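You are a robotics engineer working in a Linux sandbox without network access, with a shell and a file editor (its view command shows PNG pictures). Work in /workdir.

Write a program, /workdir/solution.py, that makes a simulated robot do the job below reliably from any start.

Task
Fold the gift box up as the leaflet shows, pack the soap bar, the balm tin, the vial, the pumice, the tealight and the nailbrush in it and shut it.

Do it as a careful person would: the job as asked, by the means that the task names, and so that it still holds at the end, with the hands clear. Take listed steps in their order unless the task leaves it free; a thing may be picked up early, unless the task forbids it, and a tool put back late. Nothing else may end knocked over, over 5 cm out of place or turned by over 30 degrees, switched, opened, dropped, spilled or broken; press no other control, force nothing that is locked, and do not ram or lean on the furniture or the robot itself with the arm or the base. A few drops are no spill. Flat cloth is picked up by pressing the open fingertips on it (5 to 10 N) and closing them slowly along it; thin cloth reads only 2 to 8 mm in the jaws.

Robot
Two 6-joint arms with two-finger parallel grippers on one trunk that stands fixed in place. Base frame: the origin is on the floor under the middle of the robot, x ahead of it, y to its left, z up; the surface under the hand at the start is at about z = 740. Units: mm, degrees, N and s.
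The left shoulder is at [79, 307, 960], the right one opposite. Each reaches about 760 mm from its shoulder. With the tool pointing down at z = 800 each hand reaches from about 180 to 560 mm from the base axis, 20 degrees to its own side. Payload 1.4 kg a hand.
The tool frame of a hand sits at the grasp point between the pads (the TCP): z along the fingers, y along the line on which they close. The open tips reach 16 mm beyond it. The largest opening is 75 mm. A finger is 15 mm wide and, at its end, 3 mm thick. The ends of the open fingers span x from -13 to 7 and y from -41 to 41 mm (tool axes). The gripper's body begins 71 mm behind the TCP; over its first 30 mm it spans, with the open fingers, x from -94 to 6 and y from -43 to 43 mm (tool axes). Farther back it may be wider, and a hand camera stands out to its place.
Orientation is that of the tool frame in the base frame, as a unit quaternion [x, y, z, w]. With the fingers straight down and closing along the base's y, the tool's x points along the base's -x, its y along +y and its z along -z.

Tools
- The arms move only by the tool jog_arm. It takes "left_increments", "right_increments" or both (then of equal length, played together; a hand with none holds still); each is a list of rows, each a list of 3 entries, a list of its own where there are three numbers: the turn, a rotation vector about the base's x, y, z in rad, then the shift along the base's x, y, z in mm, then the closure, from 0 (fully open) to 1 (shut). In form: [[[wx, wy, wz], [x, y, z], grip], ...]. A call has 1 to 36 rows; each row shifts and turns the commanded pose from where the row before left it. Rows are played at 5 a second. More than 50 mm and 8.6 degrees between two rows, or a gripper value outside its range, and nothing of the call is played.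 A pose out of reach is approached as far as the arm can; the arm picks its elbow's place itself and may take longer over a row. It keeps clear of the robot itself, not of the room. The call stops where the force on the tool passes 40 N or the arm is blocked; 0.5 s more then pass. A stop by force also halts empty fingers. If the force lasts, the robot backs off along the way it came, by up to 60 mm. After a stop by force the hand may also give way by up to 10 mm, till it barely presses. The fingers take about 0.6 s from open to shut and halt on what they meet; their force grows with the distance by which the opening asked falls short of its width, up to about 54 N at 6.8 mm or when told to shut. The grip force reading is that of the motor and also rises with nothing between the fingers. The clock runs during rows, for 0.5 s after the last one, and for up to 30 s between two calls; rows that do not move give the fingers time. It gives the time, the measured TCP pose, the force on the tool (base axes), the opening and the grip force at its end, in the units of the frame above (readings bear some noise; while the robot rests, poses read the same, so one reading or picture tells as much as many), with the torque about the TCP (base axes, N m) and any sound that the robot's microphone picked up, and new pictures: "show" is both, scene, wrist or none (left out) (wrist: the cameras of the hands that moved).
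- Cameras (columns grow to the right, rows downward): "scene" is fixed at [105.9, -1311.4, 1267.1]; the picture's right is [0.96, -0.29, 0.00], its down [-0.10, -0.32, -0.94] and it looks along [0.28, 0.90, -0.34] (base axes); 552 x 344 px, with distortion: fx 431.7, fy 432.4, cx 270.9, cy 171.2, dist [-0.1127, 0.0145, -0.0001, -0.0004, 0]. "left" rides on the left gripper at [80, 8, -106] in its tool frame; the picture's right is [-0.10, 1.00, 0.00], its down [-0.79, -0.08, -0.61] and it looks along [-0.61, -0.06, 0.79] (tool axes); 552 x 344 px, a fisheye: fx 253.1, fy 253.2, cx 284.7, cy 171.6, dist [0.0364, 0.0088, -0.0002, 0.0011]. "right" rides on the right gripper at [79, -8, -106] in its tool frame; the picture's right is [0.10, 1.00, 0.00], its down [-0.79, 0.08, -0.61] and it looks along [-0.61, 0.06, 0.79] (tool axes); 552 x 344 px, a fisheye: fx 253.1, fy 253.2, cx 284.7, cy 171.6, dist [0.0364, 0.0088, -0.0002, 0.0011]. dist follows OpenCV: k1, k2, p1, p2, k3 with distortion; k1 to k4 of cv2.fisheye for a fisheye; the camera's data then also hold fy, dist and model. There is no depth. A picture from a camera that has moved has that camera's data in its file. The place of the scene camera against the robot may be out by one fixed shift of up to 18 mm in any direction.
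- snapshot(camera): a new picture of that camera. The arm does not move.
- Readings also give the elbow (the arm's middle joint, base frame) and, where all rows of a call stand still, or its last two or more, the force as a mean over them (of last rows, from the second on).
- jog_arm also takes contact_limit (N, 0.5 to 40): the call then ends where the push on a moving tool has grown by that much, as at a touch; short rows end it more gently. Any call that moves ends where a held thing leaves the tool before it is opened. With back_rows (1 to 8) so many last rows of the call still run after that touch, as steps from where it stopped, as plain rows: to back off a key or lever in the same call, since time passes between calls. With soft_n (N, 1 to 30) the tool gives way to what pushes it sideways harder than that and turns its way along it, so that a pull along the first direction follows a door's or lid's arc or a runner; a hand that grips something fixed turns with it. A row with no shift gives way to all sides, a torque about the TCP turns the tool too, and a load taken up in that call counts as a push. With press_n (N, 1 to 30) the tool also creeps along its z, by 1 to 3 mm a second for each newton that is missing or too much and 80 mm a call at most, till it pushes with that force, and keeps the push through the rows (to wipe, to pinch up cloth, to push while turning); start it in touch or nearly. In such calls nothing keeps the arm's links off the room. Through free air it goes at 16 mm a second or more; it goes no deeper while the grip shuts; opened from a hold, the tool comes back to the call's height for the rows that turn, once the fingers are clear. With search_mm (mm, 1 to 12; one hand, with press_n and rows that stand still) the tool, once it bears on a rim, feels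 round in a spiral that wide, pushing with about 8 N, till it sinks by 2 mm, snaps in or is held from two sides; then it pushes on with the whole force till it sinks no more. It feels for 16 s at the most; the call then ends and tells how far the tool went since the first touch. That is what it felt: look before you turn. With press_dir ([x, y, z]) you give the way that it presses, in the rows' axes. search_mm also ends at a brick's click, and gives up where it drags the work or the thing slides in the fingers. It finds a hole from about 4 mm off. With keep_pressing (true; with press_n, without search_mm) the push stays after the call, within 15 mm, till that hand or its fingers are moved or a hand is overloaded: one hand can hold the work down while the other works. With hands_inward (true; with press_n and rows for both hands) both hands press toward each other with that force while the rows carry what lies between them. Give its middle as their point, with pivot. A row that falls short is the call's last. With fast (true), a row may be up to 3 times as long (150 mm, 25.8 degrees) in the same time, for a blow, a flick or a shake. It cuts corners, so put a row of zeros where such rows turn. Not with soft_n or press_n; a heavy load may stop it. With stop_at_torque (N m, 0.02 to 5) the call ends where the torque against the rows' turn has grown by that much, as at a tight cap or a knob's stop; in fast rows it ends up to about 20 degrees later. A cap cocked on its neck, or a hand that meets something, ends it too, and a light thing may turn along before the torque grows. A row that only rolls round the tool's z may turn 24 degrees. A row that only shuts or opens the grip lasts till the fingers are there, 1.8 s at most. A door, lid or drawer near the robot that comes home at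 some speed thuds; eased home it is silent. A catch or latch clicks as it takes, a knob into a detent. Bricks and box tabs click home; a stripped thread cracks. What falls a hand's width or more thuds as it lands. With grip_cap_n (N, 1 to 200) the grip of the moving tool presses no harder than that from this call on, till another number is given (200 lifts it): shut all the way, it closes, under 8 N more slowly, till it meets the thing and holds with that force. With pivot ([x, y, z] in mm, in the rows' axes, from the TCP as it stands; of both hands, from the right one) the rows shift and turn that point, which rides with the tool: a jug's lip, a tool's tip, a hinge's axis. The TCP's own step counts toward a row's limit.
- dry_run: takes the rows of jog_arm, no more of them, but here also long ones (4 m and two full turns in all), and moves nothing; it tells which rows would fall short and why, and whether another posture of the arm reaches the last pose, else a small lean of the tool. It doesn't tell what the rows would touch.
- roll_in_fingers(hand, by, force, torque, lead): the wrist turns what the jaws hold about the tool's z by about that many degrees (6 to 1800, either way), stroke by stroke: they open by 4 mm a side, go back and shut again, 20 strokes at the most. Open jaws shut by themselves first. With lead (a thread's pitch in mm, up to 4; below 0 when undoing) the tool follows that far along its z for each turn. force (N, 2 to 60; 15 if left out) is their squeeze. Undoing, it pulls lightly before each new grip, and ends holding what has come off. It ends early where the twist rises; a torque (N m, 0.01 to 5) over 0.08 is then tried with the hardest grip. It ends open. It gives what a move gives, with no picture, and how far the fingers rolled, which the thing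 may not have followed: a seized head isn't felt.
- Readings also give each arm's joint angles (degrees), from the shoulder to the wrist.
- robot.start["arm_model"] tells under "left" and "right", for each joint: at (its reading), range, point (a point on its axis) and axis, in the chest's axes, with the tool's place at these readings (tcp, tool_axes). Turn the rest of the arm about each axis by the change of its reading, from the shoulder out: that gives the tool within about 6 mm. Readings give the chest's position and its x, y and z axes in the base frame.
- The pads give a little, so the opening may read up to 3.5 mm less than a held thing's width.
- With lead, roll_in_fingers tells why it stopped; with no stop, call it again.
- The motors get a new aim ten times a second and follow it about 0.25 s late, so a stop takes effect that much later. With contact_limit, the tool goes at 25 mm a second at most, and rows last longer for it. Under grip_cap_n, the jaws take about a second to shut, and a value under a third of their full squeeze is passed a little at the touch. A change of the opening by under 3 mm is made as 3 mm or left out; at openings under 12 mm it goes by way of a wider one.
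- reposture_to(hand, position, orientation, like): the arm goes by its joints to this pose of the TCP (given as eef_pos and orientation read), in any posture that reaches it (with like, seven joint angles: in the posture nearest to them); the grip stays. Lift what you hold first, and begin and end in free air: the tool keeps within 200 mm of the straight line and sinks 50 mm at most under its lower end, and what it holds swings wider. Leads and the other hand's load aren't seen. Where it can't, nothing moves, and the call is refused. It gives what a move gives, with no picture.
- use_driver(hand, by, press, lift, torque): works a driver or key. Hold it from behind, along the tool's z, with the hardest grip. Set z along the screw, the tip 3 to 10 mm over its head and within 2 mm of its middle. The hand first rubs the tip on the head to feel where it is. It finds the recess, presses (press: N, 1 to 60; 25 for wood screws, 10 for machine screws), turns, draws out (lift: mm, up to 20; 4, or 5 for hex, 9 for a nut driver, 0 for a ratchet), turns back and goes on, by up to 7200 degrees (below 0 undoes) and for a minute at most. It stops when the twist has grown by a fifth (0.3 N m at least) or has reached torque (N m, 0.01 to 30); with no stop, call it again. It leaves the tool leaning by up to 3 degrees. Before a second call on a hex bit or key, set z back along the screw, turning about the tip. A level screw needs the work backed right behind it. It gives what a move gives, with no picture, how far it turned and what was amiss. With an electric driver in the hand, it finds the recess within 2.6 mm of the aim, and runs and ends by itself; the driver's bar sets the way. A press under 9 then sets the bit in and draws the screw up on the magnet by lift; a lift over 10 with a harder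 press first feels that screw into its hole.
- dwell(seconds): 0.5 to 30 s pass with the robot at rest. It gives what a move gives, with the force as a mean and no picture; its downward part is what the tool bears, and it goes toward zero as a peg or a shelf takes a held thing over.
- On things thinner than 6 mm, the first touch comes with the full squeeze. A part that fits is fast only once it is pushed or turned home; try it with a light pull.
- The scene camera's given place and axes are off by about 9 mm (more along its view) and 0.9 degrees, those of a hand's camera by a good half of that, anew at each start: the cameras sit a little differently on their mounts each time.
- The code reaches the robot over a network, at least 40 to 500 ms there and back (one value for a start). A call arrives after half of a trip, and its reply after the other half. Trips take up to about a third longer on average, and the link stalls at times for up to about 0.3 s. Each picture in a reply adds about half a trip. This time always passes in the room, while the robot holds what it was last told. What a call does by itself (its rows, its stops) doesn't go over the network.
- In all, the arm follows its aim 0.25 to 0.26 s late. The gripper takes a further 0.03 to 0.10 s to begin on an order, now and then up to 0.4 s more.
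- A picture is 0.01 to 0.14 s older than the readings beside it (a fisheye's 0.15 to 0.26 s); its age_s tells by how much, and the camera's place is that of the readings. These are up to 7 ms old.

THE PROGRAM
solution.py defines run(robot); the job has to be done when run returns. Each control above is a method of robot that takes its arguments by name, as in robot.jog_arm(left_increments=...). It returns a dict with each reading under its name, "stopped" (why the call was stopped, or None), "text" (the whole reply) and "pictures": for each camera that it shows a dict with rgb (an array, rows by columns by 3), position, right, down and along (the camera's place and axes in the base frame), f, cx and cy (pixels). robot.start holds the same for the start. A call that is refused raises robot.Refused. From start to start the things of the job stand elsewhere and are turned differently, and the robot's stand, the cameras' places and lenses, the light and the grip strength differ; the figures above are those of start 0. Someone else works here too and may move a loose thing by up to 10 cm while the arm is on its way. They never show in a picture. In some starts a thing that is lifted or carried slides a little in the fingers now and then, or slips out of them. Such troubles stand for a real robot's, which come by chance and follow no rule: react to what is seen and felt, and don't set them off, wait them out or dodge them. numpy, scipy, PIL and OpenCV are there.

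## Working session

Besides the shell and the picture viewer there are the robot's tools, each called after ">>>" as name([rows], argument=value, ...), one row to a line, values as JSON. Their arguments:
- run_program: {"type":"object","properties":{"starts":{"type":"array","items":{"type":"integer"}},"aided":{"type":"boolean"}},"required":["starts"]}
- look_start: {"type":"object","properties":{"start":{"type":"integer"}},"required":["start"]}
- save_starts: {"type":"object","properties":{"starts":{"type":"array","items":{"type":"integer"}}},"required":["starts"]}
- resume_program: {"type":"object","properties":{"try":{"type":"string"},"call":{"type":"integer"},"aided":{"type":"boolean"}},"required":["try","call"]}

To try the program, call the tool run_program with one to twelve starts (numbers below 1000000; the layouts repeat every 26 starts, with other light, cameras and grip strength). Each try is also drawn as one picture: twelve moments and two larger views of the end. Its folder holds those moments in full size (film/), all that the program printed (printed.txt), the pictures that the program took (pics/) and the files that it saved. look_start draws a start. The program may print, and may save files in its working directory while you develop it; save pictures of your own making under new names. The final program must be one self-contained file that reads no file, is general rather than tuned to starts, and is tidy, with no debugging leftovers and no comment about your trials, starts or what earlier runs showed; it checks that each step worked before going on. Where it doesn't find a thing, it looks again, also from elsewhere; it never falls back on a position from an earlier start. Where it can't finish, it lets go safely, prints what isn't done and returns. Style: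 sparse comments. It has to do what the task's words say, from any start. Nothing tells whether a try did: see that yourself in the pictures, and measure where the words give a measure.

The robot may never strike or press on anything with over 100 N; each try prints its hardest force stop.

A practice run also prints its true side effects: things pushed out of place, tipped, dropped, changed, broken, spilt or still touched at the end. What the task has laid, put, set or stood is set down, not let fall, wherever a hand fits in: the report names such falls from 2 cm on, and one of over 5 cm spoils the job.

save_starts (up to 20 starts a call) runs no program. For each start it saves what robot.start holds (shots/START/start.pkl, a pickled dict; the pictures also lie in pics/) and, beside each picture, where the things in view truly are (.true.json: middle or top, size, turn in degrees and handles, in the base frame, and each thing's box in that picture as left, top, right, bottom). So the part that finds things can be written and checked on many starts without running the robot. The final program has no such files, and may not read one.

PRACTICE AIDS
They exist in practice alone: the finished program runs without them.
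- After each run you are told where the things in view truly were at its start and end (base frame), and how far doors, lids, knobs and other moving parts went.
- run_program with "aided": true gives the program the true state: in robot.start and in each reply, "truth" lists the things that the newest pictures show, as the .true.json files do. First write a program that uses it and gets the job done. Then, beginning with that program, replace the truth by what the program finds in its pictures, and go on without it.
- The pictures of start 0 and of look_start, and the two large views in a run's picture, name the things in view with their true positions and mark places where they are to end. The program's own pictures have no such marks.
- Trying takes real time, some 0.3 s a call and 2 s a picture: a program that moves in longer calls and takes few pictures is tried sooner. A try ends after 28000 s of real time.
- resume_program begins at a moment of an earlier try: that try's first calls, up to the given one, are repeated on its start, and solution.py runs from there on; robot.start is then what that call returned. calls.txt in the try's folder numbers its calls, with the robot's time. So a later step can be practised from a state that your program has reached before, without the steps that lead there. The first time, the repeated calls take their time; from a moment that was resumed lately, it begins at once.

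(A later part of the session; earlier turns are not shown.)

```bash
cd /workdir && cat src/d_see.py src/e_cell.py
```

```text
# ---------------------------------------------------------------- seeing the box


def make_rim():
    """Points along the card's cut edges: panel, flat place, outward direction."""
    rim = []
    for name, (_, _, _, outline) in PANELS.items():
        centre = outline.mean(0)
        for a, b in zip(outline, np.roll(outline, -1, 0)):
            length = np.linalg.norm(b - a)
            if length < 8:
                continue
            out = vec(a[1] - b[1], b[0] - a[0]) / length
            out *= np.sign(out @ (a - centre))
            for t in np.linspace(3 / length, 1 - 3 / length, max(2, int(length / 5))):
                p = a + t * (b - a)
                joined = any(outside(n, p + 0.5 * out) < 0 for n in PANELS if n != name)
                rim.append((list(PANELS).index(name), *p, *out, joined))
    return np.array(rim)


RIM = make_rim()


def hits(frames, eye, rays):
    """Distance along each ray to each panel (inf where it passes)."""
    far = np.full((len(PANELS), len(rays)), np.inf)
    for k, name in enumerate(PANELS):
        R, t = frames[name]
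        o, d = (eye - t) @ R, rays @ R
        s = (CARD / 2 - o[2]) / np.where(np.abs(d[:, 2]) < 1e-6, 1e-6, d[:, 2])
        ok = (s > 0) & (outside(name, o[:2] + s[:, None] * d[:, :2]) < 0.5)
        far[k, ok] = s[ok]
    return far


def tints(rgb):
    level = rgb.mean(-1) + 20
    r, g, b = np.moveaxis(rgb, -1, 0)
    return (r - g) / level, (b - g) / level


def is_card(rgb):
    red, blue = tints(rgb)
    lit = rgb.max(-1) > np.where(red > 0.12, 55, 105)
    return (red > 0.012) & (red < 0.5) & (blue > -0.3 * red - 0.035) & (blue < red + 0.03) & lit


def is_table(rgb):
    red, blue = tints(rgb)
    return (blue - red > 0.13) & (red < -0.04) & (rgb.max(-1) > 60)


def is_ground(rgb):
    """Anything that is neither card nor the dark robot."""
    return is_table(rgb) | ((rgb.max(-1) > 150) & ~is_card(rgb))


def white_balance(data):
    """Gains that make the gripper's body, at the foot of a hand picture, grey."""
    body = np.asarray(data["rgb"])[305:335, 200:370].reshape(-1, 3).mean(0)
    return body.mean() / body


def develop(data, balance):
    """A picture in true hues, with the table at one brightness and clipped colours made good."""
    raw = np.asarray(data["rgb"]).astype(np.float32)
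    full_r, full_g, full_b = np.moveaxis(cv2.blur(raw, (3, 3)) > 250, -1, 0)
    r, g, b = np.moveaxis(raw * balance, -1, 0)
    g = np.where(full_g & full_b & ~full_r, np.maximum(g, 1.2 * r), g)
    b = np.where(full_b, np.maximum(b, np.where(full_r, 1.0, 1.1) * g), b)
    table = is_table(np.stack([r, g, b], -1))
    level = np.median(g[table]) if table.sum() > 2000 else 170
    r = np.where(full_r, np.maximum(r, (1.05 if level > 195 else 1.0) * g), r)
    return Picture(data, (np.stack([r, g, b], -1) * 170 / level).astype(np.float32), 255 * balance * 170 / level)


def make_borders():
    borders = {}
    for name, (_, _, _, outline) in PANELS.items():
        legs = zip(outline, np.roll(outline, -1, 0))
        flat = np.concatenate([np.linspace(a, b, 1 + int(np.linalg.norm(b - a) / 35), endpoint=False) for a, b in legs])
        borders[name] = np.c_[flat, np.full(len(flat), CARD / 2)]
    return borders


BORDERS = make_borders()


def card_votes(pic):
    """A quarter-size picture: 1 on card, -1 where there is none."""
    smooth = cv2.GaussianBlur(pic.rgb, (0, 0), 1.0)
    return cv2.resize(is_card(smooth) - is_ground(smooth).astype(np.float32), None, fx=0.25, fy=0.25, interpolation=cv2.INTER_AREA)


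def silhouette(pic, eye, axes, angles):
    frames, mask = fold_frames(angles), np.zeros((int(pic.size[1]) // 4, int(pic.size[0]) // 4), np.uint8)
    P = [flat @ frames[name][0].T + frames[name][1] for name, flat in BORDERS.items()]
    uv = np.rint(((pic.pixels((np.concatenate(P) - eye) @ axes) + 0.5) / 4 - 0.5) * 16).astype(np.int32)
    for part in np.split(uv, np.cumsum([len(p) for p in P])[:-1]):
        cv2.fillPoly(mask, [part], 1, shift=4)
    return mask


def climb(score, x, spread, strides=(1, 0.5, 0.25, 0.12)):
    """Pattern search for the best score, in strides that are parts of each value's spread."""
    best = score(x)
    for stride in strides:
        for _ in range(8):
            before = best
            for step in np.diag(spread * stride):
                for y in (x + step, x - step):
                    if (value := score(y)) > best:
                        best, x = value, y
            if best == before:
                break
    return best, x


def best_step(profile, allowed, s):
    """Where along each profile the allowed fall is steepest, and how steep."""
    fall = profile[:, 4:-8] - profile[:, 8:-4]
    j = np.where(allowed, fall, 0).argmax(1)
    i, k = np.arange(len(j)), np.clip(j, 1, fall.shape[1] - 2)
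    a, b, c = fall[i, k - 1], fall[i, k], fall[i, k + 1]
    part = np.clip(0.5 * (a - c) / np.minimum(a - 2 * b + c, -1e-6), -1, 1)
    return s[6:-6][k] + 0.5 * part, np.where(allowed[i, j] & (j == k), b, 0)


def rim_points(frames, chosen, face=0.0):
    R = np.array([frames[n][0] for n in PANELS])[chosen[:, 0].astype(int)]
    t = np.array([frames[n][1] for n in PANELS])[chosen[:, 0].astype(int)]
    flat = np.c_[chosen[:, 1:3], CARD / 2 + face + np.zeros(len(chosen))]
    return np.einsum("nij,nj->ni", R, flat) + t, R


def find_rim(pic, eye, axes, angles, reach):
    """Match the box's outline against the table; eye and axes are the camera's, in the box frame."""
    frames = fold_frames(angles)
    P, R = rim_points(frames, RIM)
    out = np.einsum("nij,nj->ni", R[:, :, :2], RIM[:, 3:5])
    along = np.cross(R[:, :, 2], out)
    away = unit(np.cross(along, P - eye))
    away *= np.sign((away * out).sum(1) + 1e-9)[:, None]
    face = CARD / 2 * np.sign((away * R[:, :, 2]).sum(1))
    P = P + face[:, None] * R[:, :, 2]
    dist = np.linalg.norm(P - eye, axis=1)
    uv = pic.pixels((P - eye) @ axes)
    clear = np.isinf(hits(frames, eye, unit(P + away * (1 + 0.008 * dist[:, None]) - eye)).min(0))
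    keep = clear & pic.holds(uv) & (((P - eye) @ axes)[:, 2] > 10)
    P, uv, along, away = P[keep], uv[keep], along[keep], away[keep]
    t = unit(pic.pixels((P + along - eye) @ axes) - uv)
    n = np.c_[-t[:, 1], t[:, 0]]
    n *= np.sign(((pic.pixels((P + away - eye) @ axes) - uv) * n).sum(1))[:, None]
    s = np.arange(-reach - 3, reach + 3.01, 0.5)
    line = uv[:, None] + s[:, None] * n[:, None]
    rgb = np.stack([sum(sample(pic.rgb[..., c], line + k * t[:, None]) for k in (-1, 1)) / 2 for c in range(3)], -1)
    table, card = is_table(rgb[:, 12:]), is_card(rgb[:, :-12])
    shift, steep = best_step(rgb[..., 0] - 0.7 * rgb[..., 2], card & table, s)
    other = best_step(rgb @ (1, -1.5, 0.5), card & is_ground(rgb[:, 12:]) & ~table, s)
    shift, steep = np.where(steep > 8, shift, other[0]), np.maximum(steep, other[1])
    found = uv + shift[:, None] * n
    good = (steep > 8) & pic.holds(found)
    backed = (is_card(rgb) | is_ground(rgb))[:, [0, -1]].all(1)
    return RIM[keep][good], face[keep][good], found[good], n[good], RIM[keep][backed, 0]


def fit_box(pic, eye, axes, cover, angles, loose):
    """Fit the camera's pose in the box frame (prior covariance cover) and the loose creases (name: spread)."""
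    names = list(loose)
    prior = np.zeros((6 + len(names),) * 2)
    prior[:6, :6] = np.linalg.inv(cover)
    prior[6:, 6:] = np.diag([loose[n] ** -2.0 for n in names])
    x, info = np.zeros(len(prior)), prior

    def state(x):
        return eye + x[3:6], spin(x[:3]) @ axes, {**angles, **{n: angles[n] + d for n, d in zip(names, x[6:])}}

    spread = np.sqrt(np.trace(cover[3:, 3:])) * pic.f[0] / np.linalg.norm(eye) + 5 * np.sqrt(np.trace(cover[:3, :3]))
    reach = float(np.clip(1.5 * spread + max([0, *loose.values()]), 6, 45))
    for reach in [round(reach * 0.6 ** k) for k in range(6) if reach * 0.6 ** k > 3.5] + [3, 3]:
        rim, face, found, n, tried = find_rim(pic, *state(x), reach)
        if len(rim) < 10:
            return None

        def miss(x):
            e, A, a = state(x)
            return ((pic.pixels((rim_points(fold_frames(a), rim, face)[0] - e) @ A) - found) * n).sum(1)

        J = slopes(miss, x)
        for _ in range(3):
            r = miss(x)
            w = 1 / (1 + (6 * r / reach) ** 2) / (reach / 3) ** 2
            info = J.T @ (w[:, None] * J) + prior
            x = x - np.linalg.solve(info, J.T @ (w * r) + prior @ x)
    close = np.abs(miss(x)) < 1.2
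    after = np.linalg.inv(info)
    return dict(x=x[:6], cover=after[:6, :6], angles=state(x)[2], count=close.sum(), share=close.sum() / len(tried),
                spread=dict(zip(names, np.sqrt(np.diag(after)[6:]))), state=state(x), found=found[close],
                seen={name: int((rim[close, 0] == k).sum()) for k, name in enumerate(PANELS)})


def make_finger_rim():
    """Outline of an open finger as its own camera sees it: place, direction, way out in the picture."""
    rim = []
    for s in (1, -1):
        for a, b, count, out in (((7, 40.6, 14), (7, 45.8, -14), 9, (s, 0)), ((7, 50.3, -24), (7, 63.1, -55), 8, (s, 0)),
                                 ((7, 38.4, 14.5), (7, 38.9, 14.5), 2, (0, -1)), ((3, 38.3, 16), (-6, 38.3, 16), 3, (-s, 0)),
                                 ((-11, 38.65, 13), (-40, 40.5, -17), 8, (-s, 0))):
            a, b = vec(*a) * (1, s, 1), vec(*b) * (1, s, 1)
            rim += [np.r_[a + t * (b - a), unit(b - a), out] for t in np.linspace(0, 1, count)]
    return np.array(rim)


FINGER_RIM = make_finger_rim()


def fit_fingers(pic, arm):
    """How the hand's camera sits, from the open fingers: (values, information) or None."""
    def pixels(x, P):
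        p, R = arm.camera_on_tool(x)
        return pic.pixels((P - p) @ R)

    P, bright = FINGER_RIM[:, :3], pic.rgb.max(-1)
    x, prior = np.zeros(6), np.diag(ARM_SPREAD[14:] ** -2.0)
    for reach in (16, 10, 6, 3, 3, 2):
        uv = pixels(x, P)
        t = unit(pixels(x, P + FINGER_RIM[:, 3:6]) - uv)
        n = np.c_[-t[:, 1], t[:, 0]]
        n *= np.sign((n * FINGER_RIM[:, 6:]).sum(1))[:, None]
        s = np.arange(-reach - 3, reach + 3.01, 0.5)
        v = sample(bright, uv[:, None] + s[:, None] * n[:, None])
        shift, steep = best_step(-v, (v[:, :-12] < 125) & (v[:, 12:] > v[:, :-12] + 35), s)
        good = steep > 15
        found = uv + shift[:, None] * n

        def miss(x):
            return ((pixels(x, P) - found) * n).sum(1)[good]

        J = slopes(miss, x)
        for _ in range(4):
            r = miss(x)
            w = 1 / (1 + (4 * r / reach) ** 2) / (reach / 3) ** 2
            info = J.T @ (w[:, None] * J)
            x = x - np.linalg.solve(info + prior, J.T @ (w * r) + prior @ x)
    return (x, info + prior) if (np.abs(miss(x)) < 1).sum() > 40 else None


# ---------------------------------------------------------------- robot and belief

TIP = vec(-0.5, 0, 16)
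# A point of the tool at a place in the box frame, with the tool's axes, its closure, its push and the creases' angles then.
Aim = namedtuple("Aim", "at R point grip push shape", defaults=(TIP, None, np.zeros(3), None))
ONE_VIEW = np.diag(np.r_[[0.15] * 3, [0.7] * 3] ** 2)


class Cell:
    """The two arms, and a Gaussian belief about their errors and the box's place."""

    def __init__(self, robot):
        self.robot, self.reply = robot, robot.start
        self.arms = {h: Arm(h, robot.start) for h in HANDS}
        self.left, self.right = self.arms["left"], self.arms["right"]
        for arm in self.arms.values():
            arm.read(robot.start)
        self.box = WORK * (1, 1, 0)
        self.angles = dict(FLAT)
        self.cover = np.diag(np.r_[ARM_SPREAD, ARM_SPREAD, 12, 12, 3] ** 2)
        self.clicks = 0

    def other(self, arm):
        return self.right if arm is self.left else self.left

    def part(self, arm):
        return np.arange(len(ARM_SPREAD)) + (0 if arm is self.left else len(ARM_SPREAD))

    def to_world(self, p, R=np.eye(3)):
        B = rz(self.box[2])
        return B @ p + vec(*self.box[:2], TABLE), B @ R

    def to_box(self, p, R=np.eye(3), box=None):
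        box = self.box if box is None else box
        B = rz(-box[2])
        return B @ (p - vec(*box[:2], TABLE)), B @ R

    def correct(self, index, H, cover, x, after):
        """Take in a fit that moved H @ state (prior covariance cover) by x and left the covariance after."""
        gain = self.cover[:, index] @ H.T @ np.linalg.inv(cover)
        step = gain @ x
        self.cover = self.cover - gain @ (cover - after) @ gain.T
        for arm in self.arms.values():
            arm.errors = arm.errors + step[self.part(arm)]
        self.box = self.box + step[-3:]

    def learn_mount(self, arm, pic):
        fit = fit_fingers(pic, arm)
        if fit:
            index = self.part(arm)[14:]
            cover = self.cover[np.ix_(index, index)]
            H, noise = np.eye(6), np.linalg.inv(fit[1]) + np.diag([0.05] * 3 + [0.3] * 3) ** 2
            K = cover @ np.linalg.inv(cover + noise)
            self.correct(index, H, cover, K @ (fit[0] - arm.errors[14:]), cover - K @ cover)
        return fit is not None

    @property
    def belief(self):
        return self.box, dict(self.angles), self.cover.copy(), self.left.errors, self.right.errors

    @belief.setter
    def belief(self, belief):
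        self.box, angles, cover, self.left.errors, self.right.errors = belief
        self.angles, self.cover = dict(angles), cover.copy()

    def forget_box(self, mm, deg):
        self.cover[-3:], self.cover[:, -3:] = 0, 0
        self.cover[-3:, -3:] = np.diag([mm, mm, deg]) ** 2

    def glimpse_box(self, arm, pic, loose, mm, deg):
        """Bring the box's place and loose creases (name: spread) near to what a hand picture shows."""
        votes, camera = card_votes(pic), arm.camera()
        x0, spread = np.r_[self.box, [self.angles[n] for n in loose]], np.r_[mm, mm, deg, list(loose.values())]

        def score(x):
            mask = silhouette(pic, *self.to_box(*camera, x[:3]), {**self.angles, **dict(zip(loose, x[3:]))})
            return (votes * mask).sum() - 3 * (((x - x0) / spread) ** 2).sum()

        x = max((climb(score, x0 + np.r_[0, 0, 0, k * spread[3:]], spread) for k in ((0, -1, 1) if loose else (0,))), key=lambda r: r[0])[1]
        self.box, self.angles = x[:3], {**self.angles, **dict(zip(loose, x[3:]))}

    def see_box(self, arm, pic, loose=None):
        """Update the belief from a hand picture; None if the box is not as expected."""
        index = np.r_[self.part(arm), -3, -2, -1]
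        x0 = np.r_[arm.errors, self.box]
        eye, axes = self.to_box(*arm.camera())

        def view(x):
            e, A = self.to_box(*arm.camera(x[:-3]), x[-3:])
            return np.r_[spin_of(A @ axes.T), e - eye]

        H = slopes(view, x0)
        cover = H @ self.cover[np.ix_(index, index)] @ H.T + ONE_VIEW
        fit = fit_box(pic, eye, axes, cover, self.angles, loose or {})
        self.last_fit = fit
        if not fit or fit["count"] < 30 or fit["share"] < 0.45 or fit["x"] @ np.linalg.solve(cover, fit["x"]) > 45:
            return None
        self.correct(index, H, cover, fit["x"], fit["cover"])
        self.angles = fit["angles"]
        return fit

    def take(self, reply):
        self.clicks += str(reply.get("heard")).count("click")
        self.reply = reply
        for arm in self.arms.values():
            arm.read(reply)
        return reply

    def command_anew(self, arm):
        """A stop resets the commanded pose to one that the readings do not tell."""
        p, R = arm.sent
        with suppress(self.robot.Refused):
            self.take(self.robot.reposture_to(hand=arm.name, position=p.tolist(), orientation=Rotation.from_matrix(R).as_quat().tolist(),
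                                              like=self.reply[arm.name + "_joint angles"]))

    def play(self, tracks, rest=0, slipping=False, **options):
        """Play joint tracks {arm: [(q, grip, bias), ...]} together, one entry a row; gives the reason for a stop, if any."""
        if self.robot is None:
            for arm, track in tracks.items():
                arm.goal, arm.grip, arm.bias = track[-1] if track else (arm.goal, arm.grip, arm.bias)
                arm.q = arm.goal
            return None
        first, count = 0, max(len(t) for t in tracks.values()) + rest
        while first < count:
            rows, states = {arm: [] for arm in tracks}, []
            for k in range(first, min(count, first + 36)):
                for arm, track in tracks.items():
                    rows[arm].append(arm.row_to(*track[min(k, len(track) - 1)] if track else (arm.goal, arm.grip, arm.bias)))
                states.append([(arm.goal, arm.trim, arm.bias, arm.sent) for arm in self.arms.values()])
            reply = self.take(self.robot.jog_arm(**{arm.name + "_increments": rows[arm] for arm in tracks}, **options))
            slipped = slipping and re.search(r"row (\d+)[^\n]*held thing left", reply["text"])
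            played = int(slipped[1]) if slipped else len(states)
            for arm, state in zip(self.arms.values(), states[played - 1]):
                if slipped:
                    arm.goal, arm.trim, arm.bias, arm.sent = state
                    self.command_anew(arm)
                elif reply["stopped"] or any(key.startswith(arm.name + " hand out of reach") for key in reply):
                    arm.goal, arm.trim, arm.bias, arm.sent = arm.q, np.zeros(6), np.zeros(6), arm.chain(arm.q)[:2]
                    self.command_anew(arm)
            if reply["stopped"] and not slipped:
                return str(reply["stopped"])
            first += played

    def tool_pose(self, aim):
        return self.to_world(aim.at - aim.R @ aim.point, aim.R)

    def joints(self, arm, aim, near=None):
        q, room = arm.solve(*self.tool_pose(aim), near)
        if room < 1:
            raise Trouble(f"the {arm.name} hand cannot reach {aim.at.round()} of the box")
        return q

    def sweep(self, plans, step):
        """Joint tracks along straight lines through each arm's aims, in step with each other."""
        tracks = {arm: [(arm.goal, arm.grip, arm.bias)] for arm in plans}
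        for aims in zip(*plans.values()):
            legs, size = [], 0
            for arm, aim in zip(plans, aims):
                q, grip, bias = tracks[arm][-1]
                p, R = self.to_box(*arm.true_chain(q)[:2])
                wide = 0 if aim.grip is None else aim.grip - grip
                point = aim.point + (0, 37.5 * wide * np.sign(aim.point[1]), 0)
                p, w = p + R @ point, spin_of(aim.R @ R.T)
                lead = arm.strain(self.joints(arm, aim, q), aim.point, rz(self.box[2]) @ aim.push) - bias
                size = max(size, np.linalg.norm(aim.at - p) / step, np.linalg.norm(w) / min(6.0, step), np.abs(lead).max() / 1.5)
                legs.append((arm, aim, p, R, point, w, grip, wide, bias, lead))
            for arm, aim, p, R, point, w, grip, wide, bias, lead in legs:
                for t in np.linspace(0, 1, int(size) + 2)[1:]:
                    between = Aim(p + t * (aim.at - p), spin(t * w) @ R, point + t * (aim.point - point))
                    tracks[arm].append((self.joints(arm, between, tracks[arm][-1][0]), grip + t * wide, bias + t * lead))
        return {arm: track[1:] for arm, track in tracks.items()}

    def settle(self, *arms, within=1.2):
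        """Work off what the soft joints leave between goal and reading."""
        for _ in range(3):
            off = [a for a in arms if np.linalg.norm(a.chain(a.q)[0] - a.chain(a.goal)[0]) > within]
            if not off:
                break
            for arm in off:
                arm.trim = np.clip(arm.trim + 0.9 * (arm.goal - arm.q), -2, 2)
            self.play({arm: [] for arm in off}, rest=1)
```

```bash
cd /workdir && cat src/f_moves.py
```

```text
# ---------------------------------------------------------------- keeping clear


def make_hand():
    """Balls that cover a hand: place in the tool frame, radius, and the finger that carries each (or 0)."""
    balls = []
    for s in (1, -1):
        for h, t in ((2, 3.2), (14, 5.5), (28, 8.3), (42, 13.5), (56, 19), (68, 24)):
            balls += [(7 - t / 2, s * t / 2, 16 - h, t / 2, s), (-h / 2, s * t / 3, 16 - h, 1 + t / 3, s),
                      (-5 - h, s * t / 4, 16 - h, 1 + t / 3, s)]
        balls.append((-87, s * 21, -56, 8, s))
    balls += [(x, s * y, z, 9, 0) for x, y, z in ((-85, 35, -76), (-58, 36, -75), (-32, 37, -73), (-4, 34, -69), (-44, 25, -112)) for s in (1, -1)]
    balls += [(x, 0, z, r, 0) for x, z, r in ((-88, -72, 9), (-88, -107, 9), (-2, -75, 9), (-2, -112, 9), (-44, -95, 22), (-43, -130, 22),
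                                              (32, -120, 9), (60, -126, 9), (80, -110, 10), (92, -121, 13))]
    return np.array(balls, float)


HAND = make_hand()
FINGERS = int(np.count_nonzero(HAND[:, 4]))
# Balls over the forearm and the two links of the wrist, each in its own frame.
LINKS = (vec((0, 27, -243, 80), (0, 12, -150, 32), (0, 25, -105, 34), (0, 16, -50, 40), (0, -3, 0, 48)),
         vec((0, -49, 70, 27), (0, -77, 56, 28), *[(s * x, y, z, r) for x, y, z, r in ((20, -25, 4, 27), (21, -72, 85, 11), (11, -91, 82, 15)) for s in (1, -1)]),
         vec((17, 0, 0, 29), (-22, 0, -15, 27), (-44, 0, 8, 30)))
LINK_RADII = np.concatenate(LINKS)[:, 3]
# Something to stay above: middle, heading, half sizes and top.
Block = namedtuple("Block", "at turn half top")
TRUNK = Block(vec(-145, 0), 0, vec(300, 420), 850)
SHOULDERS = [Block(vec(60, y), 0, vec(45, 45), 1020) for y in (-300, 300)]
PARKED = vec(-12, 0, 90, 75, 90, 0)
UP = vec(0, 0, 1)
SHUT = 1.0


def tool(yaw, lean_u=0.0, lean_v=0.0):
    """Tool axes: the fingers' slanted edge faces yaw, and the hand leans toward +u and +v by so many degrees."""
    return spin(vec(-lean_v, lean_u, 0)) @ rz(yaw) @ DOWN


def beyond(block, xy):
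    """How far places lie outside a block."""
    X = np.abs((xy - block.at) @ rz(block.turn)[:2, :2]) - block.half
    return np.linalg.norm(np.maximum(X, 0), axis=-1) + np.minimum(X.max(-1), 0)


def gap_to_blocks(balls, blocks):
    gap = np.inf
    for block in blocks:
        out, over = beyond(block, balls[:, :2]), balls[:, 2] - block.top
        gap = min(gap, (np.hypot(np.maximum(out, 0), np.maximum(over, 0)) + np.minimum(np.maximum(out, over), 0) - balls[:, 3]).min())
    return gap


def closure(width):
    return 1 - width / 75


def low_corner(R, y=0.0):
    """The lowest point of a fingertip's end."""
    return vec(-0.5 - 7 * np.clip(R[2, 0] / 0.1, -1, 1), y, 16)


def make_skin():
    """Points on the four long edges of the shut fingers, from the middle of their tip."""
    h = np.arange(0, 71, 2.0)
    thick = np.interp(h, (0, 30, 40, 71), (3, 8.3, 12.8, 25.6))
    return np.concatenate([np.c_[x, s * thick, -h] for s in (1, -1) for x in (7.5 + 0 * h, -7.5 - h)])


FINGER_SKIN = make_skin()


def by_cost(*ranges):
    """All combinations of (values, best, cost per unit), the cheapest first."""
    grid = np.array(np.meshgrid(*[r[0] for r in ranges], indexing="ij"), float).reshape(len(ranges), -1).T
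    cost = sum(((grid[:, k] - best) * weight) ** 2 for k, (_, best, weight) in enumerate(ranges))
    return grid[np.argsort(cost, kind="stable")]


def arm_points(hand, p, R, at, axes):
    yaw = axes[4] * np.sign(axes[4] @ (at[4] - at[3]))
    frames = (at[3], axes[3], unit(at[3] - at[2])), (at[3], axes[3], yaw), (at[4], yaw, R[:, 2])
    return np.concatenate([p + hand @ R.T] + [o + link[:, :3] @ (x, skew(z) @ x, z) for link, (o, x, z) in zip(LINKS, frames)])


def gap_between(a, b):
    """Between two arms' balls; the robot itself keeps a margin free, going by its readings."""
    reach = a[:, None, 3] + b[None, :, 3]
    return min((cdist(a[:, :3], b[:, :3]) - reach).min(), (cdist(a[:, 4:], b[:, 4:]) - reach).min() - 3)


def paces(a, b):
    """The distance between two sets of joint angles, in steps of about a centimetre."""
    return np.abs((b - a) / (1.5, 1.5, 2, 3, 4, 6)).max(-1)


def grow_path(arm, goal, clear):
    """Grow two random trees of joint angles toward each other."""
    random, trees = np.random.default_rng(0), [[[arm.goal]], [[goal]]]

    def extend(tree, q):
        branch = tree[int(np.argmin(paces(np.array([b[-1] for b in tree]), q)))]
        q = branch[-1] + (q - branch[-1]) * min(1, 5 / (paces(branch[-1], q) + 1e-9))
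        if arm.room(q) > 0 and clear(branch[-1], q):
            tree.append(branch + [q])
            return True

    for k in range(900):
        near, far = trees[k % 2], trees[1 - k % 2]
        if extend(near, near[random.integers(len(near))][-1] + random.normal(size=6) * (12, 12, 16, 24, 24, 36)):
            while extend(far, near[-1][-1]):
                if paces(far[-1][-1], near[-1][-1]) < 1e-3:
                    rough, path = trees[0][-1] + trees[1][-1][-2::-1], [arm.goal]
                    while len(rough) > 1:
                        rough = rough[next(n for n in range(len(rough) - 1, 0, -1) if n == 1 or clear(rough[0], rough[n])):]
                        path.append(rough[0])
                    return path


class Mover(Cell):
    """Chooses poses that are in reach and clear, and travels between them."""

    def __init__(self, robot):
        super().__init__(robot)
        self.blocks = {"trunk": TRUNK}
        self.holder = self.held = self.pressing = None
        self.room, self.margin, self.upset = np.inf, 0, False
        # The options that the step at hand has taken so far.
        self.taken = []

    def rehearse(self, step, box):
        """The least room that a step would have with the box at a place; nothing moves."""
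        twin = copy(self)
        twin.arms = {name: copy(arm) for name, arm in self.arms.items()}
        twin.left, twin.right = twin.arms.values()
        twin.robot, twin.holder, twin.box, twin.angles, twin.room = None, None, box, dict(self.angles), np.inf
        for arm in twin.arms.values():
            arm.goal, arm.q, arm.exit = PARKED, PARKED, []
        try:
            step(twin)
        except Trouble:
            return -np.inf
        return twin.room

    def need(self, arm, room):
        self.room = min(self.room, room)
        if room < 2:
            raise Trouble(f"the {arm.name} hand has no room for its next move")

    def expect(self, arm, low, high, what):
        if self.robot and not low <= arm.width <= high:
            raise Trouble(f"the {arm.name} hand does not feel {what} between its fingers")

    def lag(self, arm, aim):
        """Where the tool has got to, from its aim."""
        p, R = self.to_box(*arm.pose())
        return p + R @ aim.point - aim.at if self.robot else np.zeros(3)

    def balls(self, arm, q=None, grip=None):
        """Balls over hand and forearm: true place, radius, and place as the readings have it."""
        local = HAND[:, :3] + np.outer(HAND[:, 4], (0, 37.5 * (1 - (arm.grip if grip is None else grip)), 0))
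        local, q = np.r_[local, arm.load[:, :3]], arm.goal if q is None else q
        true, read = arm_points(local, *arm.true_chain(q)), arm_points(local, *arm.chain(q))
        return np.c_[true, np.r_[HAND[:, 3], arm.load[:, 3], LINK_RADII], read]

    def bulk(self, arm, grip=None):
        """The balls of an arm at rest, both where it is sent and where it has got to."""
        return np.r_[self.balls(arm, arm.goal, grip), self.balls(arm, arm.q, grip)]

    def gap_to_box(self, balls, angles, skip=()):
        P, gap = (balls[:, :3] - vec(*self.box[:2], TABLE)) @ rz(self.box[2]), np.inf
        for name, (R, t) in fold_frames(angles).items():
            if name not in skip:
                X = (P - t) @ R
                gap = min(gap, (np.hypot(np.maximum(outside(name, X[:, :2]), 0), X[:, 2] - CARD / 2) - balls[:, 3]).min())
        return gap - CARD / 2

    def gap_to_trunk(self, balls):
        return gap_to_blocks(balls[:, [4, 5, 6, 3]], [TRUNK, *SHOULDERS]) - 11.5

    def gap_to_room(self, balls):
        low = (balls[:, 2] - balls[:, 3]).min()
        return min(low - TABLE, gap_to_blocks(balls, [block for block in self.blocks.values() if block.top > low - 30]))

    def fingers(self, aim, grip=None):
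        """The balls over the fingers alone, at an aim."""
        p, R = self.tool_pose(aim)
        local = HAND[:FINGERS, :3] + np.outer(HAND[:FINGERS, 4], (0, 37.5 * (1 - (aim.grip if grip is None else grip)), 0))
        return np.c_[p + local @ R.T, HAND[:FINGERS, 3]]

    def rate(self, arm, aims, avoid=None, shapes=None, least=-np.inf):
        """The least room along aims (mm, or like amounts), and the balls that the arm sweeps."""
        q, grip, room, swept = None, arm.grip, np.inf if aims else -np.inf, []
        for aim in aims:
            q, free = arm.solve(*self.tool_pose(aim), q)
            room = min(room, 2.5 * free)
            if room < least:
                break
            grip = grip if aim.grip is None else aim.grip
            balls = self.balls(arm, q, grip)
            lead = arm.strain(q, aim.point, rz(self.box[2]) @ aim.push)
            swept += [balls[9:], self.balls(arm, q + lead, grip)[FINGERS:] if aim.push.any() else balls[-1:]]
            room = min(room, 2.5 * arm.room(q + lead), self.gap_to_room(balls[FINGERS:]), 2 - self.margin + self.gap_to_trunk(np.concatenate(swept[-2:])),
                       self.gap_to_room(balls[:FINGERS][HAND[:FINGERS, 2] < -20]),
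                       *[5 + self.gap_to_box(balls[FINGERS:], shape) for shape in ([aim.shape or self.angles] + (shapes or []))])
            if avoid is not None:
                room = min(room, *[gap_between(b, avoid) - self.margin for b in swept[-2:]])
            if room < least:
                break
        return room, np.concatenate(swept or [np.zeros((0, 7))])

    def fitting(self, arm, options, make, enough=14, **limits):
        """(room, option, swept balls): first those with room enough, in their order, then the tight ones and those tried twice."""
        tight = []
        for option in options:
            room, swept = self.rate(arm, make(*option), least=2, **limits)
            if self.taken.count((arm.name, *option)) > 1:
                room = min(room, max(2, min(room, enough) - 5))
            if room >= enough:
                yield room, option, swept
            elif room >= 2:
                tight.append((room, option, swept))
        yield from sorted(tight, key=lambda t: -t[0])

    def choose(self, arm, options, make, **limits):
        room, option, _ = next(self.fitting(arm, options, make, **limits), (0, None, None))
        self.need(arm, room)
        self.taken = self.taken + [(arm.name, *option)]
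        return option

    def way(self, arm, goal, grip):
        """Joint angles to pass through on a clear way to the goal, or None."""
        if self.robot is None:
            return [goal]
        others, known = self.bulk(self.other(arm)), {}

        def gap(q):
            balls = self.balls(arm, q, min(grip, arm.grip) if paces(q, arm.goal) < min(10, paces(q, goal)) else grip)
            return vec(self.gap_to_room(balls), self.gap_to_box(balls, self.angles), gap_between(balls, others), self.gap_to_trunk(balls))

        ends = [(q, np.maximum(g - (3, 3, np.clip(g[2] - 2, 0.2, 1), 2), (-30, -30, -6, -3))) for q in (arm.goal, goal) for g in [gap(q)]]

        def free(q):
            need = np.min([least + max(0, paces(q, end) - 4) * vec(1, 1, 0.5, 0.3) for end, least in ends] + [(14, 14, 14, 5)], axis=0)
            return (gap(q) > need).all()

        def clear(a, b):
            key = a.tobytes() + b.tobytes()
            if key not in known:
                count = int(paces(a, b)) + 1
                known[key] = all(free(a + (b - a) * k / count) for k in sorted(range(1, count + 1), key=lambda k: k * 7 % count))
            return known[key]

        def asides(q):
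            shifts = [vec(-out, -up, -fold, 0, 0, 0) for out in (0, 20, 45) for up, fold in ((0, 0), (8, 0), (18, 0), (30, -10))]
            return [np.clip(q + d, arm.low + 2, arm.high - 2) for d in shifts]

        paths = sorted(([arm.goal, a, b, goal] for a in asides(arm.goal) for b in asides(goal)),
                       key=lambda path: sum(map(paces, path, path[1:])))
        path = next((p for p in paths if clear(p[0], p[1]) and clear(p[2], p[3]) and clear(p[1], p[2])), None)
        path = path or grow_path(arm, goal, clear)
        return path and path[1:]

    def travel(self, arm, goal, grip=None, alone=False, pace=1.0, **options):
        """Go through free air to joint angles or an aim, sending the other arm aside if need be."""
        self.leave(arm)
        if isinstance(goal, Aim):
            goal, grip = self.joints(arm, goal), goal.grip
        grip, other = arm.grip if grip is None else grip, self.other(arm)
        if not alone and not other.exit and gap_between(self.balls(arm, goal, grip), self.bulk(other)) < 20:
            self.park(other)
        path = self.way(arm, goal, grip)
        if path is None and not alone:
            self.park(other)
            path = self.way(arm, goal, grip)
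        if path is None:
            raise Trouble(f"the {arm.name} hand finds no clear way")
        track, q0 = [], arm.goal
        for q in path:
            poses = [arm.chain(q0 + t * (q - q0))[:2] for t in np.linspace(0, 1, 7)]
            size = max(max(np.linalg.norm(b[0] - a[0]) / 40, np.linalg.norm(spin_of(b[1] @ a[1].T)) / 7.5)
                       for a, b in zip(poses, poses[1:]))
            count = int(np.ceil(6 * size / pace - 1e-6))
            track += [(q0 + (q - q0) * k / count, grip, np.zeros(6)) for k in range(1, count + 1)]
            q0 = q
        self.run({arm: track or [(goal, grip, np.zeros(6))]}, **{"rest": 1, **options})

    def park(self, arm):
        if arm.exit or paces(arm.goal, PARKED) > 2:
            self.travel(arm, PARKED, alone=True)

    def run(self, tracks, **options):
        """Play tracks that must not be stopped."""
        stopped = self.play(tracks, **options)
        ends = {arm: track[-1:] for arm, track in tracks.items() if track}
        if not stopped and 0 < max([0] + [paces(arm.goal, end[0][0]) for arm, end in ends.items()]) < 3:
            stopped = self.play(ends, **{**options, "rest": 2})
        if stopped:
            raise Trouble("a move was stopped: " + stopped)
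        for arm, end in ends.items():
            if paces(arm.goal, end[0][0]) > 0.7:
                self.margin += 4
                raise Trouble(f"the {arm.name} hand fell short of where it was sent")

    def move(self, arm, aims, step=12.0, **options):
        self.together({arm: aims}, step, **options)

    def together(self, plans, step=12.0, **options):
        self.run(self.sweep(plans, step), **options)

    def insist(self, arm, aims, step, **options):
        """Move through aims although card slides between the pads."""
        for aim in aims:
            stopped = self.play(self.sweep({arm: [aim]}, step), slipping=True, **options)
            if stopped:
                raise Trouble("a move was stopped: " + stopped)

    def leave(self, *arms):
        """Let go of the box."""
        plans = {arm: arm.exit for arm in arms if arm.exit}
        for arm in plans:
            arm.exit, self.holder = [], None if arm is self.holder else self.holder
        if len({len(aims) for aims in plans.values()}) > 1:
            groups = [{arm: aims} for arm, aims in plans.items()]
        else:
            groups = [plans] if plans else []
        for group in groups:
            self.together({arm: aims[:-1] for arm, aims in group.items()}, rest=2)
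            self.together({arm: aims[-1:] for arm, aims in group.items()}, 14)

    def wait(self, seconds):
        if self.robot:
            self.take(self.robot.dwell(seconds=seconds))

    def back_off(self):
        """After trouble: loosen the grips and draw both hands up and away from whatever they touch."""
        self.holder, self.upset = None, True
        for arm in self.arms.values():
            p, R = self.to_box(*arm.true_chain(arm.goal)[:2])
            grip = min(arm.grip, max(0, closure(arm.width + 16))) if arm.width > 0.8 else arm.grip
            arm.exit, arm.hold, arm.load = [], None, arm.load[:0]
            away = unit(UP - R[:, 2])
            for shift in 0 * away, 30 * away, 75 * away + (0, 25 * arm.side, 0):
                if self.gap_to_box(self.balls(arm), self.angles) < 25 or p[2] < 170:
                    try:
                        self.play(self.sweep({arm: [Aim(p + shift, R, np.zeros(3), grip)]}, 8), rest=2, grip_cap_n=200)
                    except Trouble:
                        break

    def hold_aims(self, arm, force, u, v, yaw, lean_u, lean_v):
        R = tool(arm.side * yaw, lean_u, arm.side * lean_v)
        at, tip = vec(u, v, CARD), low_corner(R)
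        return [Aim(at + (0, 0, 62), R, tip, 1.0), Aim(at + (0, 0, 9), R, tip), Aim(at, R, tip, push=vec(0, 0, -3)),
                Aim(at, R, tip, push=vec(0, 0, -force))]

    def prepare(self, arm, options, make, places, force):
        """Bring a hand to the start of its best option while the other presses the box's floor down at one of the places."""
        other, best = self.other(arm), (0, None, None)
        leans = by_cost((range(-80, 81, 20), -20, 0.4), (range(-45, 16, 15), -10, 1), (range(0, 41, 10), 20, 1),
                        (range(len(places)), 0, 15))
        holds = [(*places[int(k)], *o) for *o, k in leans[:200]]
        if self.holder is other and self.held[:2] in places:
            holds.insert(0, self.held)

        def pressing(*hold):
            down = self.hold_aims(other, force, *hold)
            fingers = self.fingers(down[-1], SHUT)
            return down[::-3] if min(self.gap_to_box(fingers, shape, ("floor",)) for shape in shapes) > 6 else []

        for room, option, swept in islice(self.fitting(arm, options, make), 8):
            shapes = [aim.shape for aim in make(*option) if aim.shape] + [self.angles]
            free, hold, _ = next(self.fitting(other, holds, pressing, 10, avoid=swept, shapes=shapes), (0, None, None))
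            best = max(best, (min(room, free), option, hold), key=lambda b: b[0])
            if best[0] >= 10:
                break
        self.note(arm, best)
        room, option, hold = best
        self.need(arm, room)
        self.taken = self.taken + [(arm.name, *option), (other.name, *hold)]
        if self.holder is not other or hold is not self.held:
            self.leave(other)
        self.travel(arm, make(*option)[0])
        down = self.hold_aims(other, force, *hold)
        if self.holder is None:
            self.travel(other, down[0], alone=True)
            self.move(other, down[1:2], 16)
        self.move(other, down[3 if self.holder else 2:], 5, rest=1)
        self.holder, self.held, self.pressing = other, hold, down[-1]
        other.exit = [down[2], down[1], down[0]._replace(grip=None)]
        return option

    def note(self, arm, best):
        pass
```

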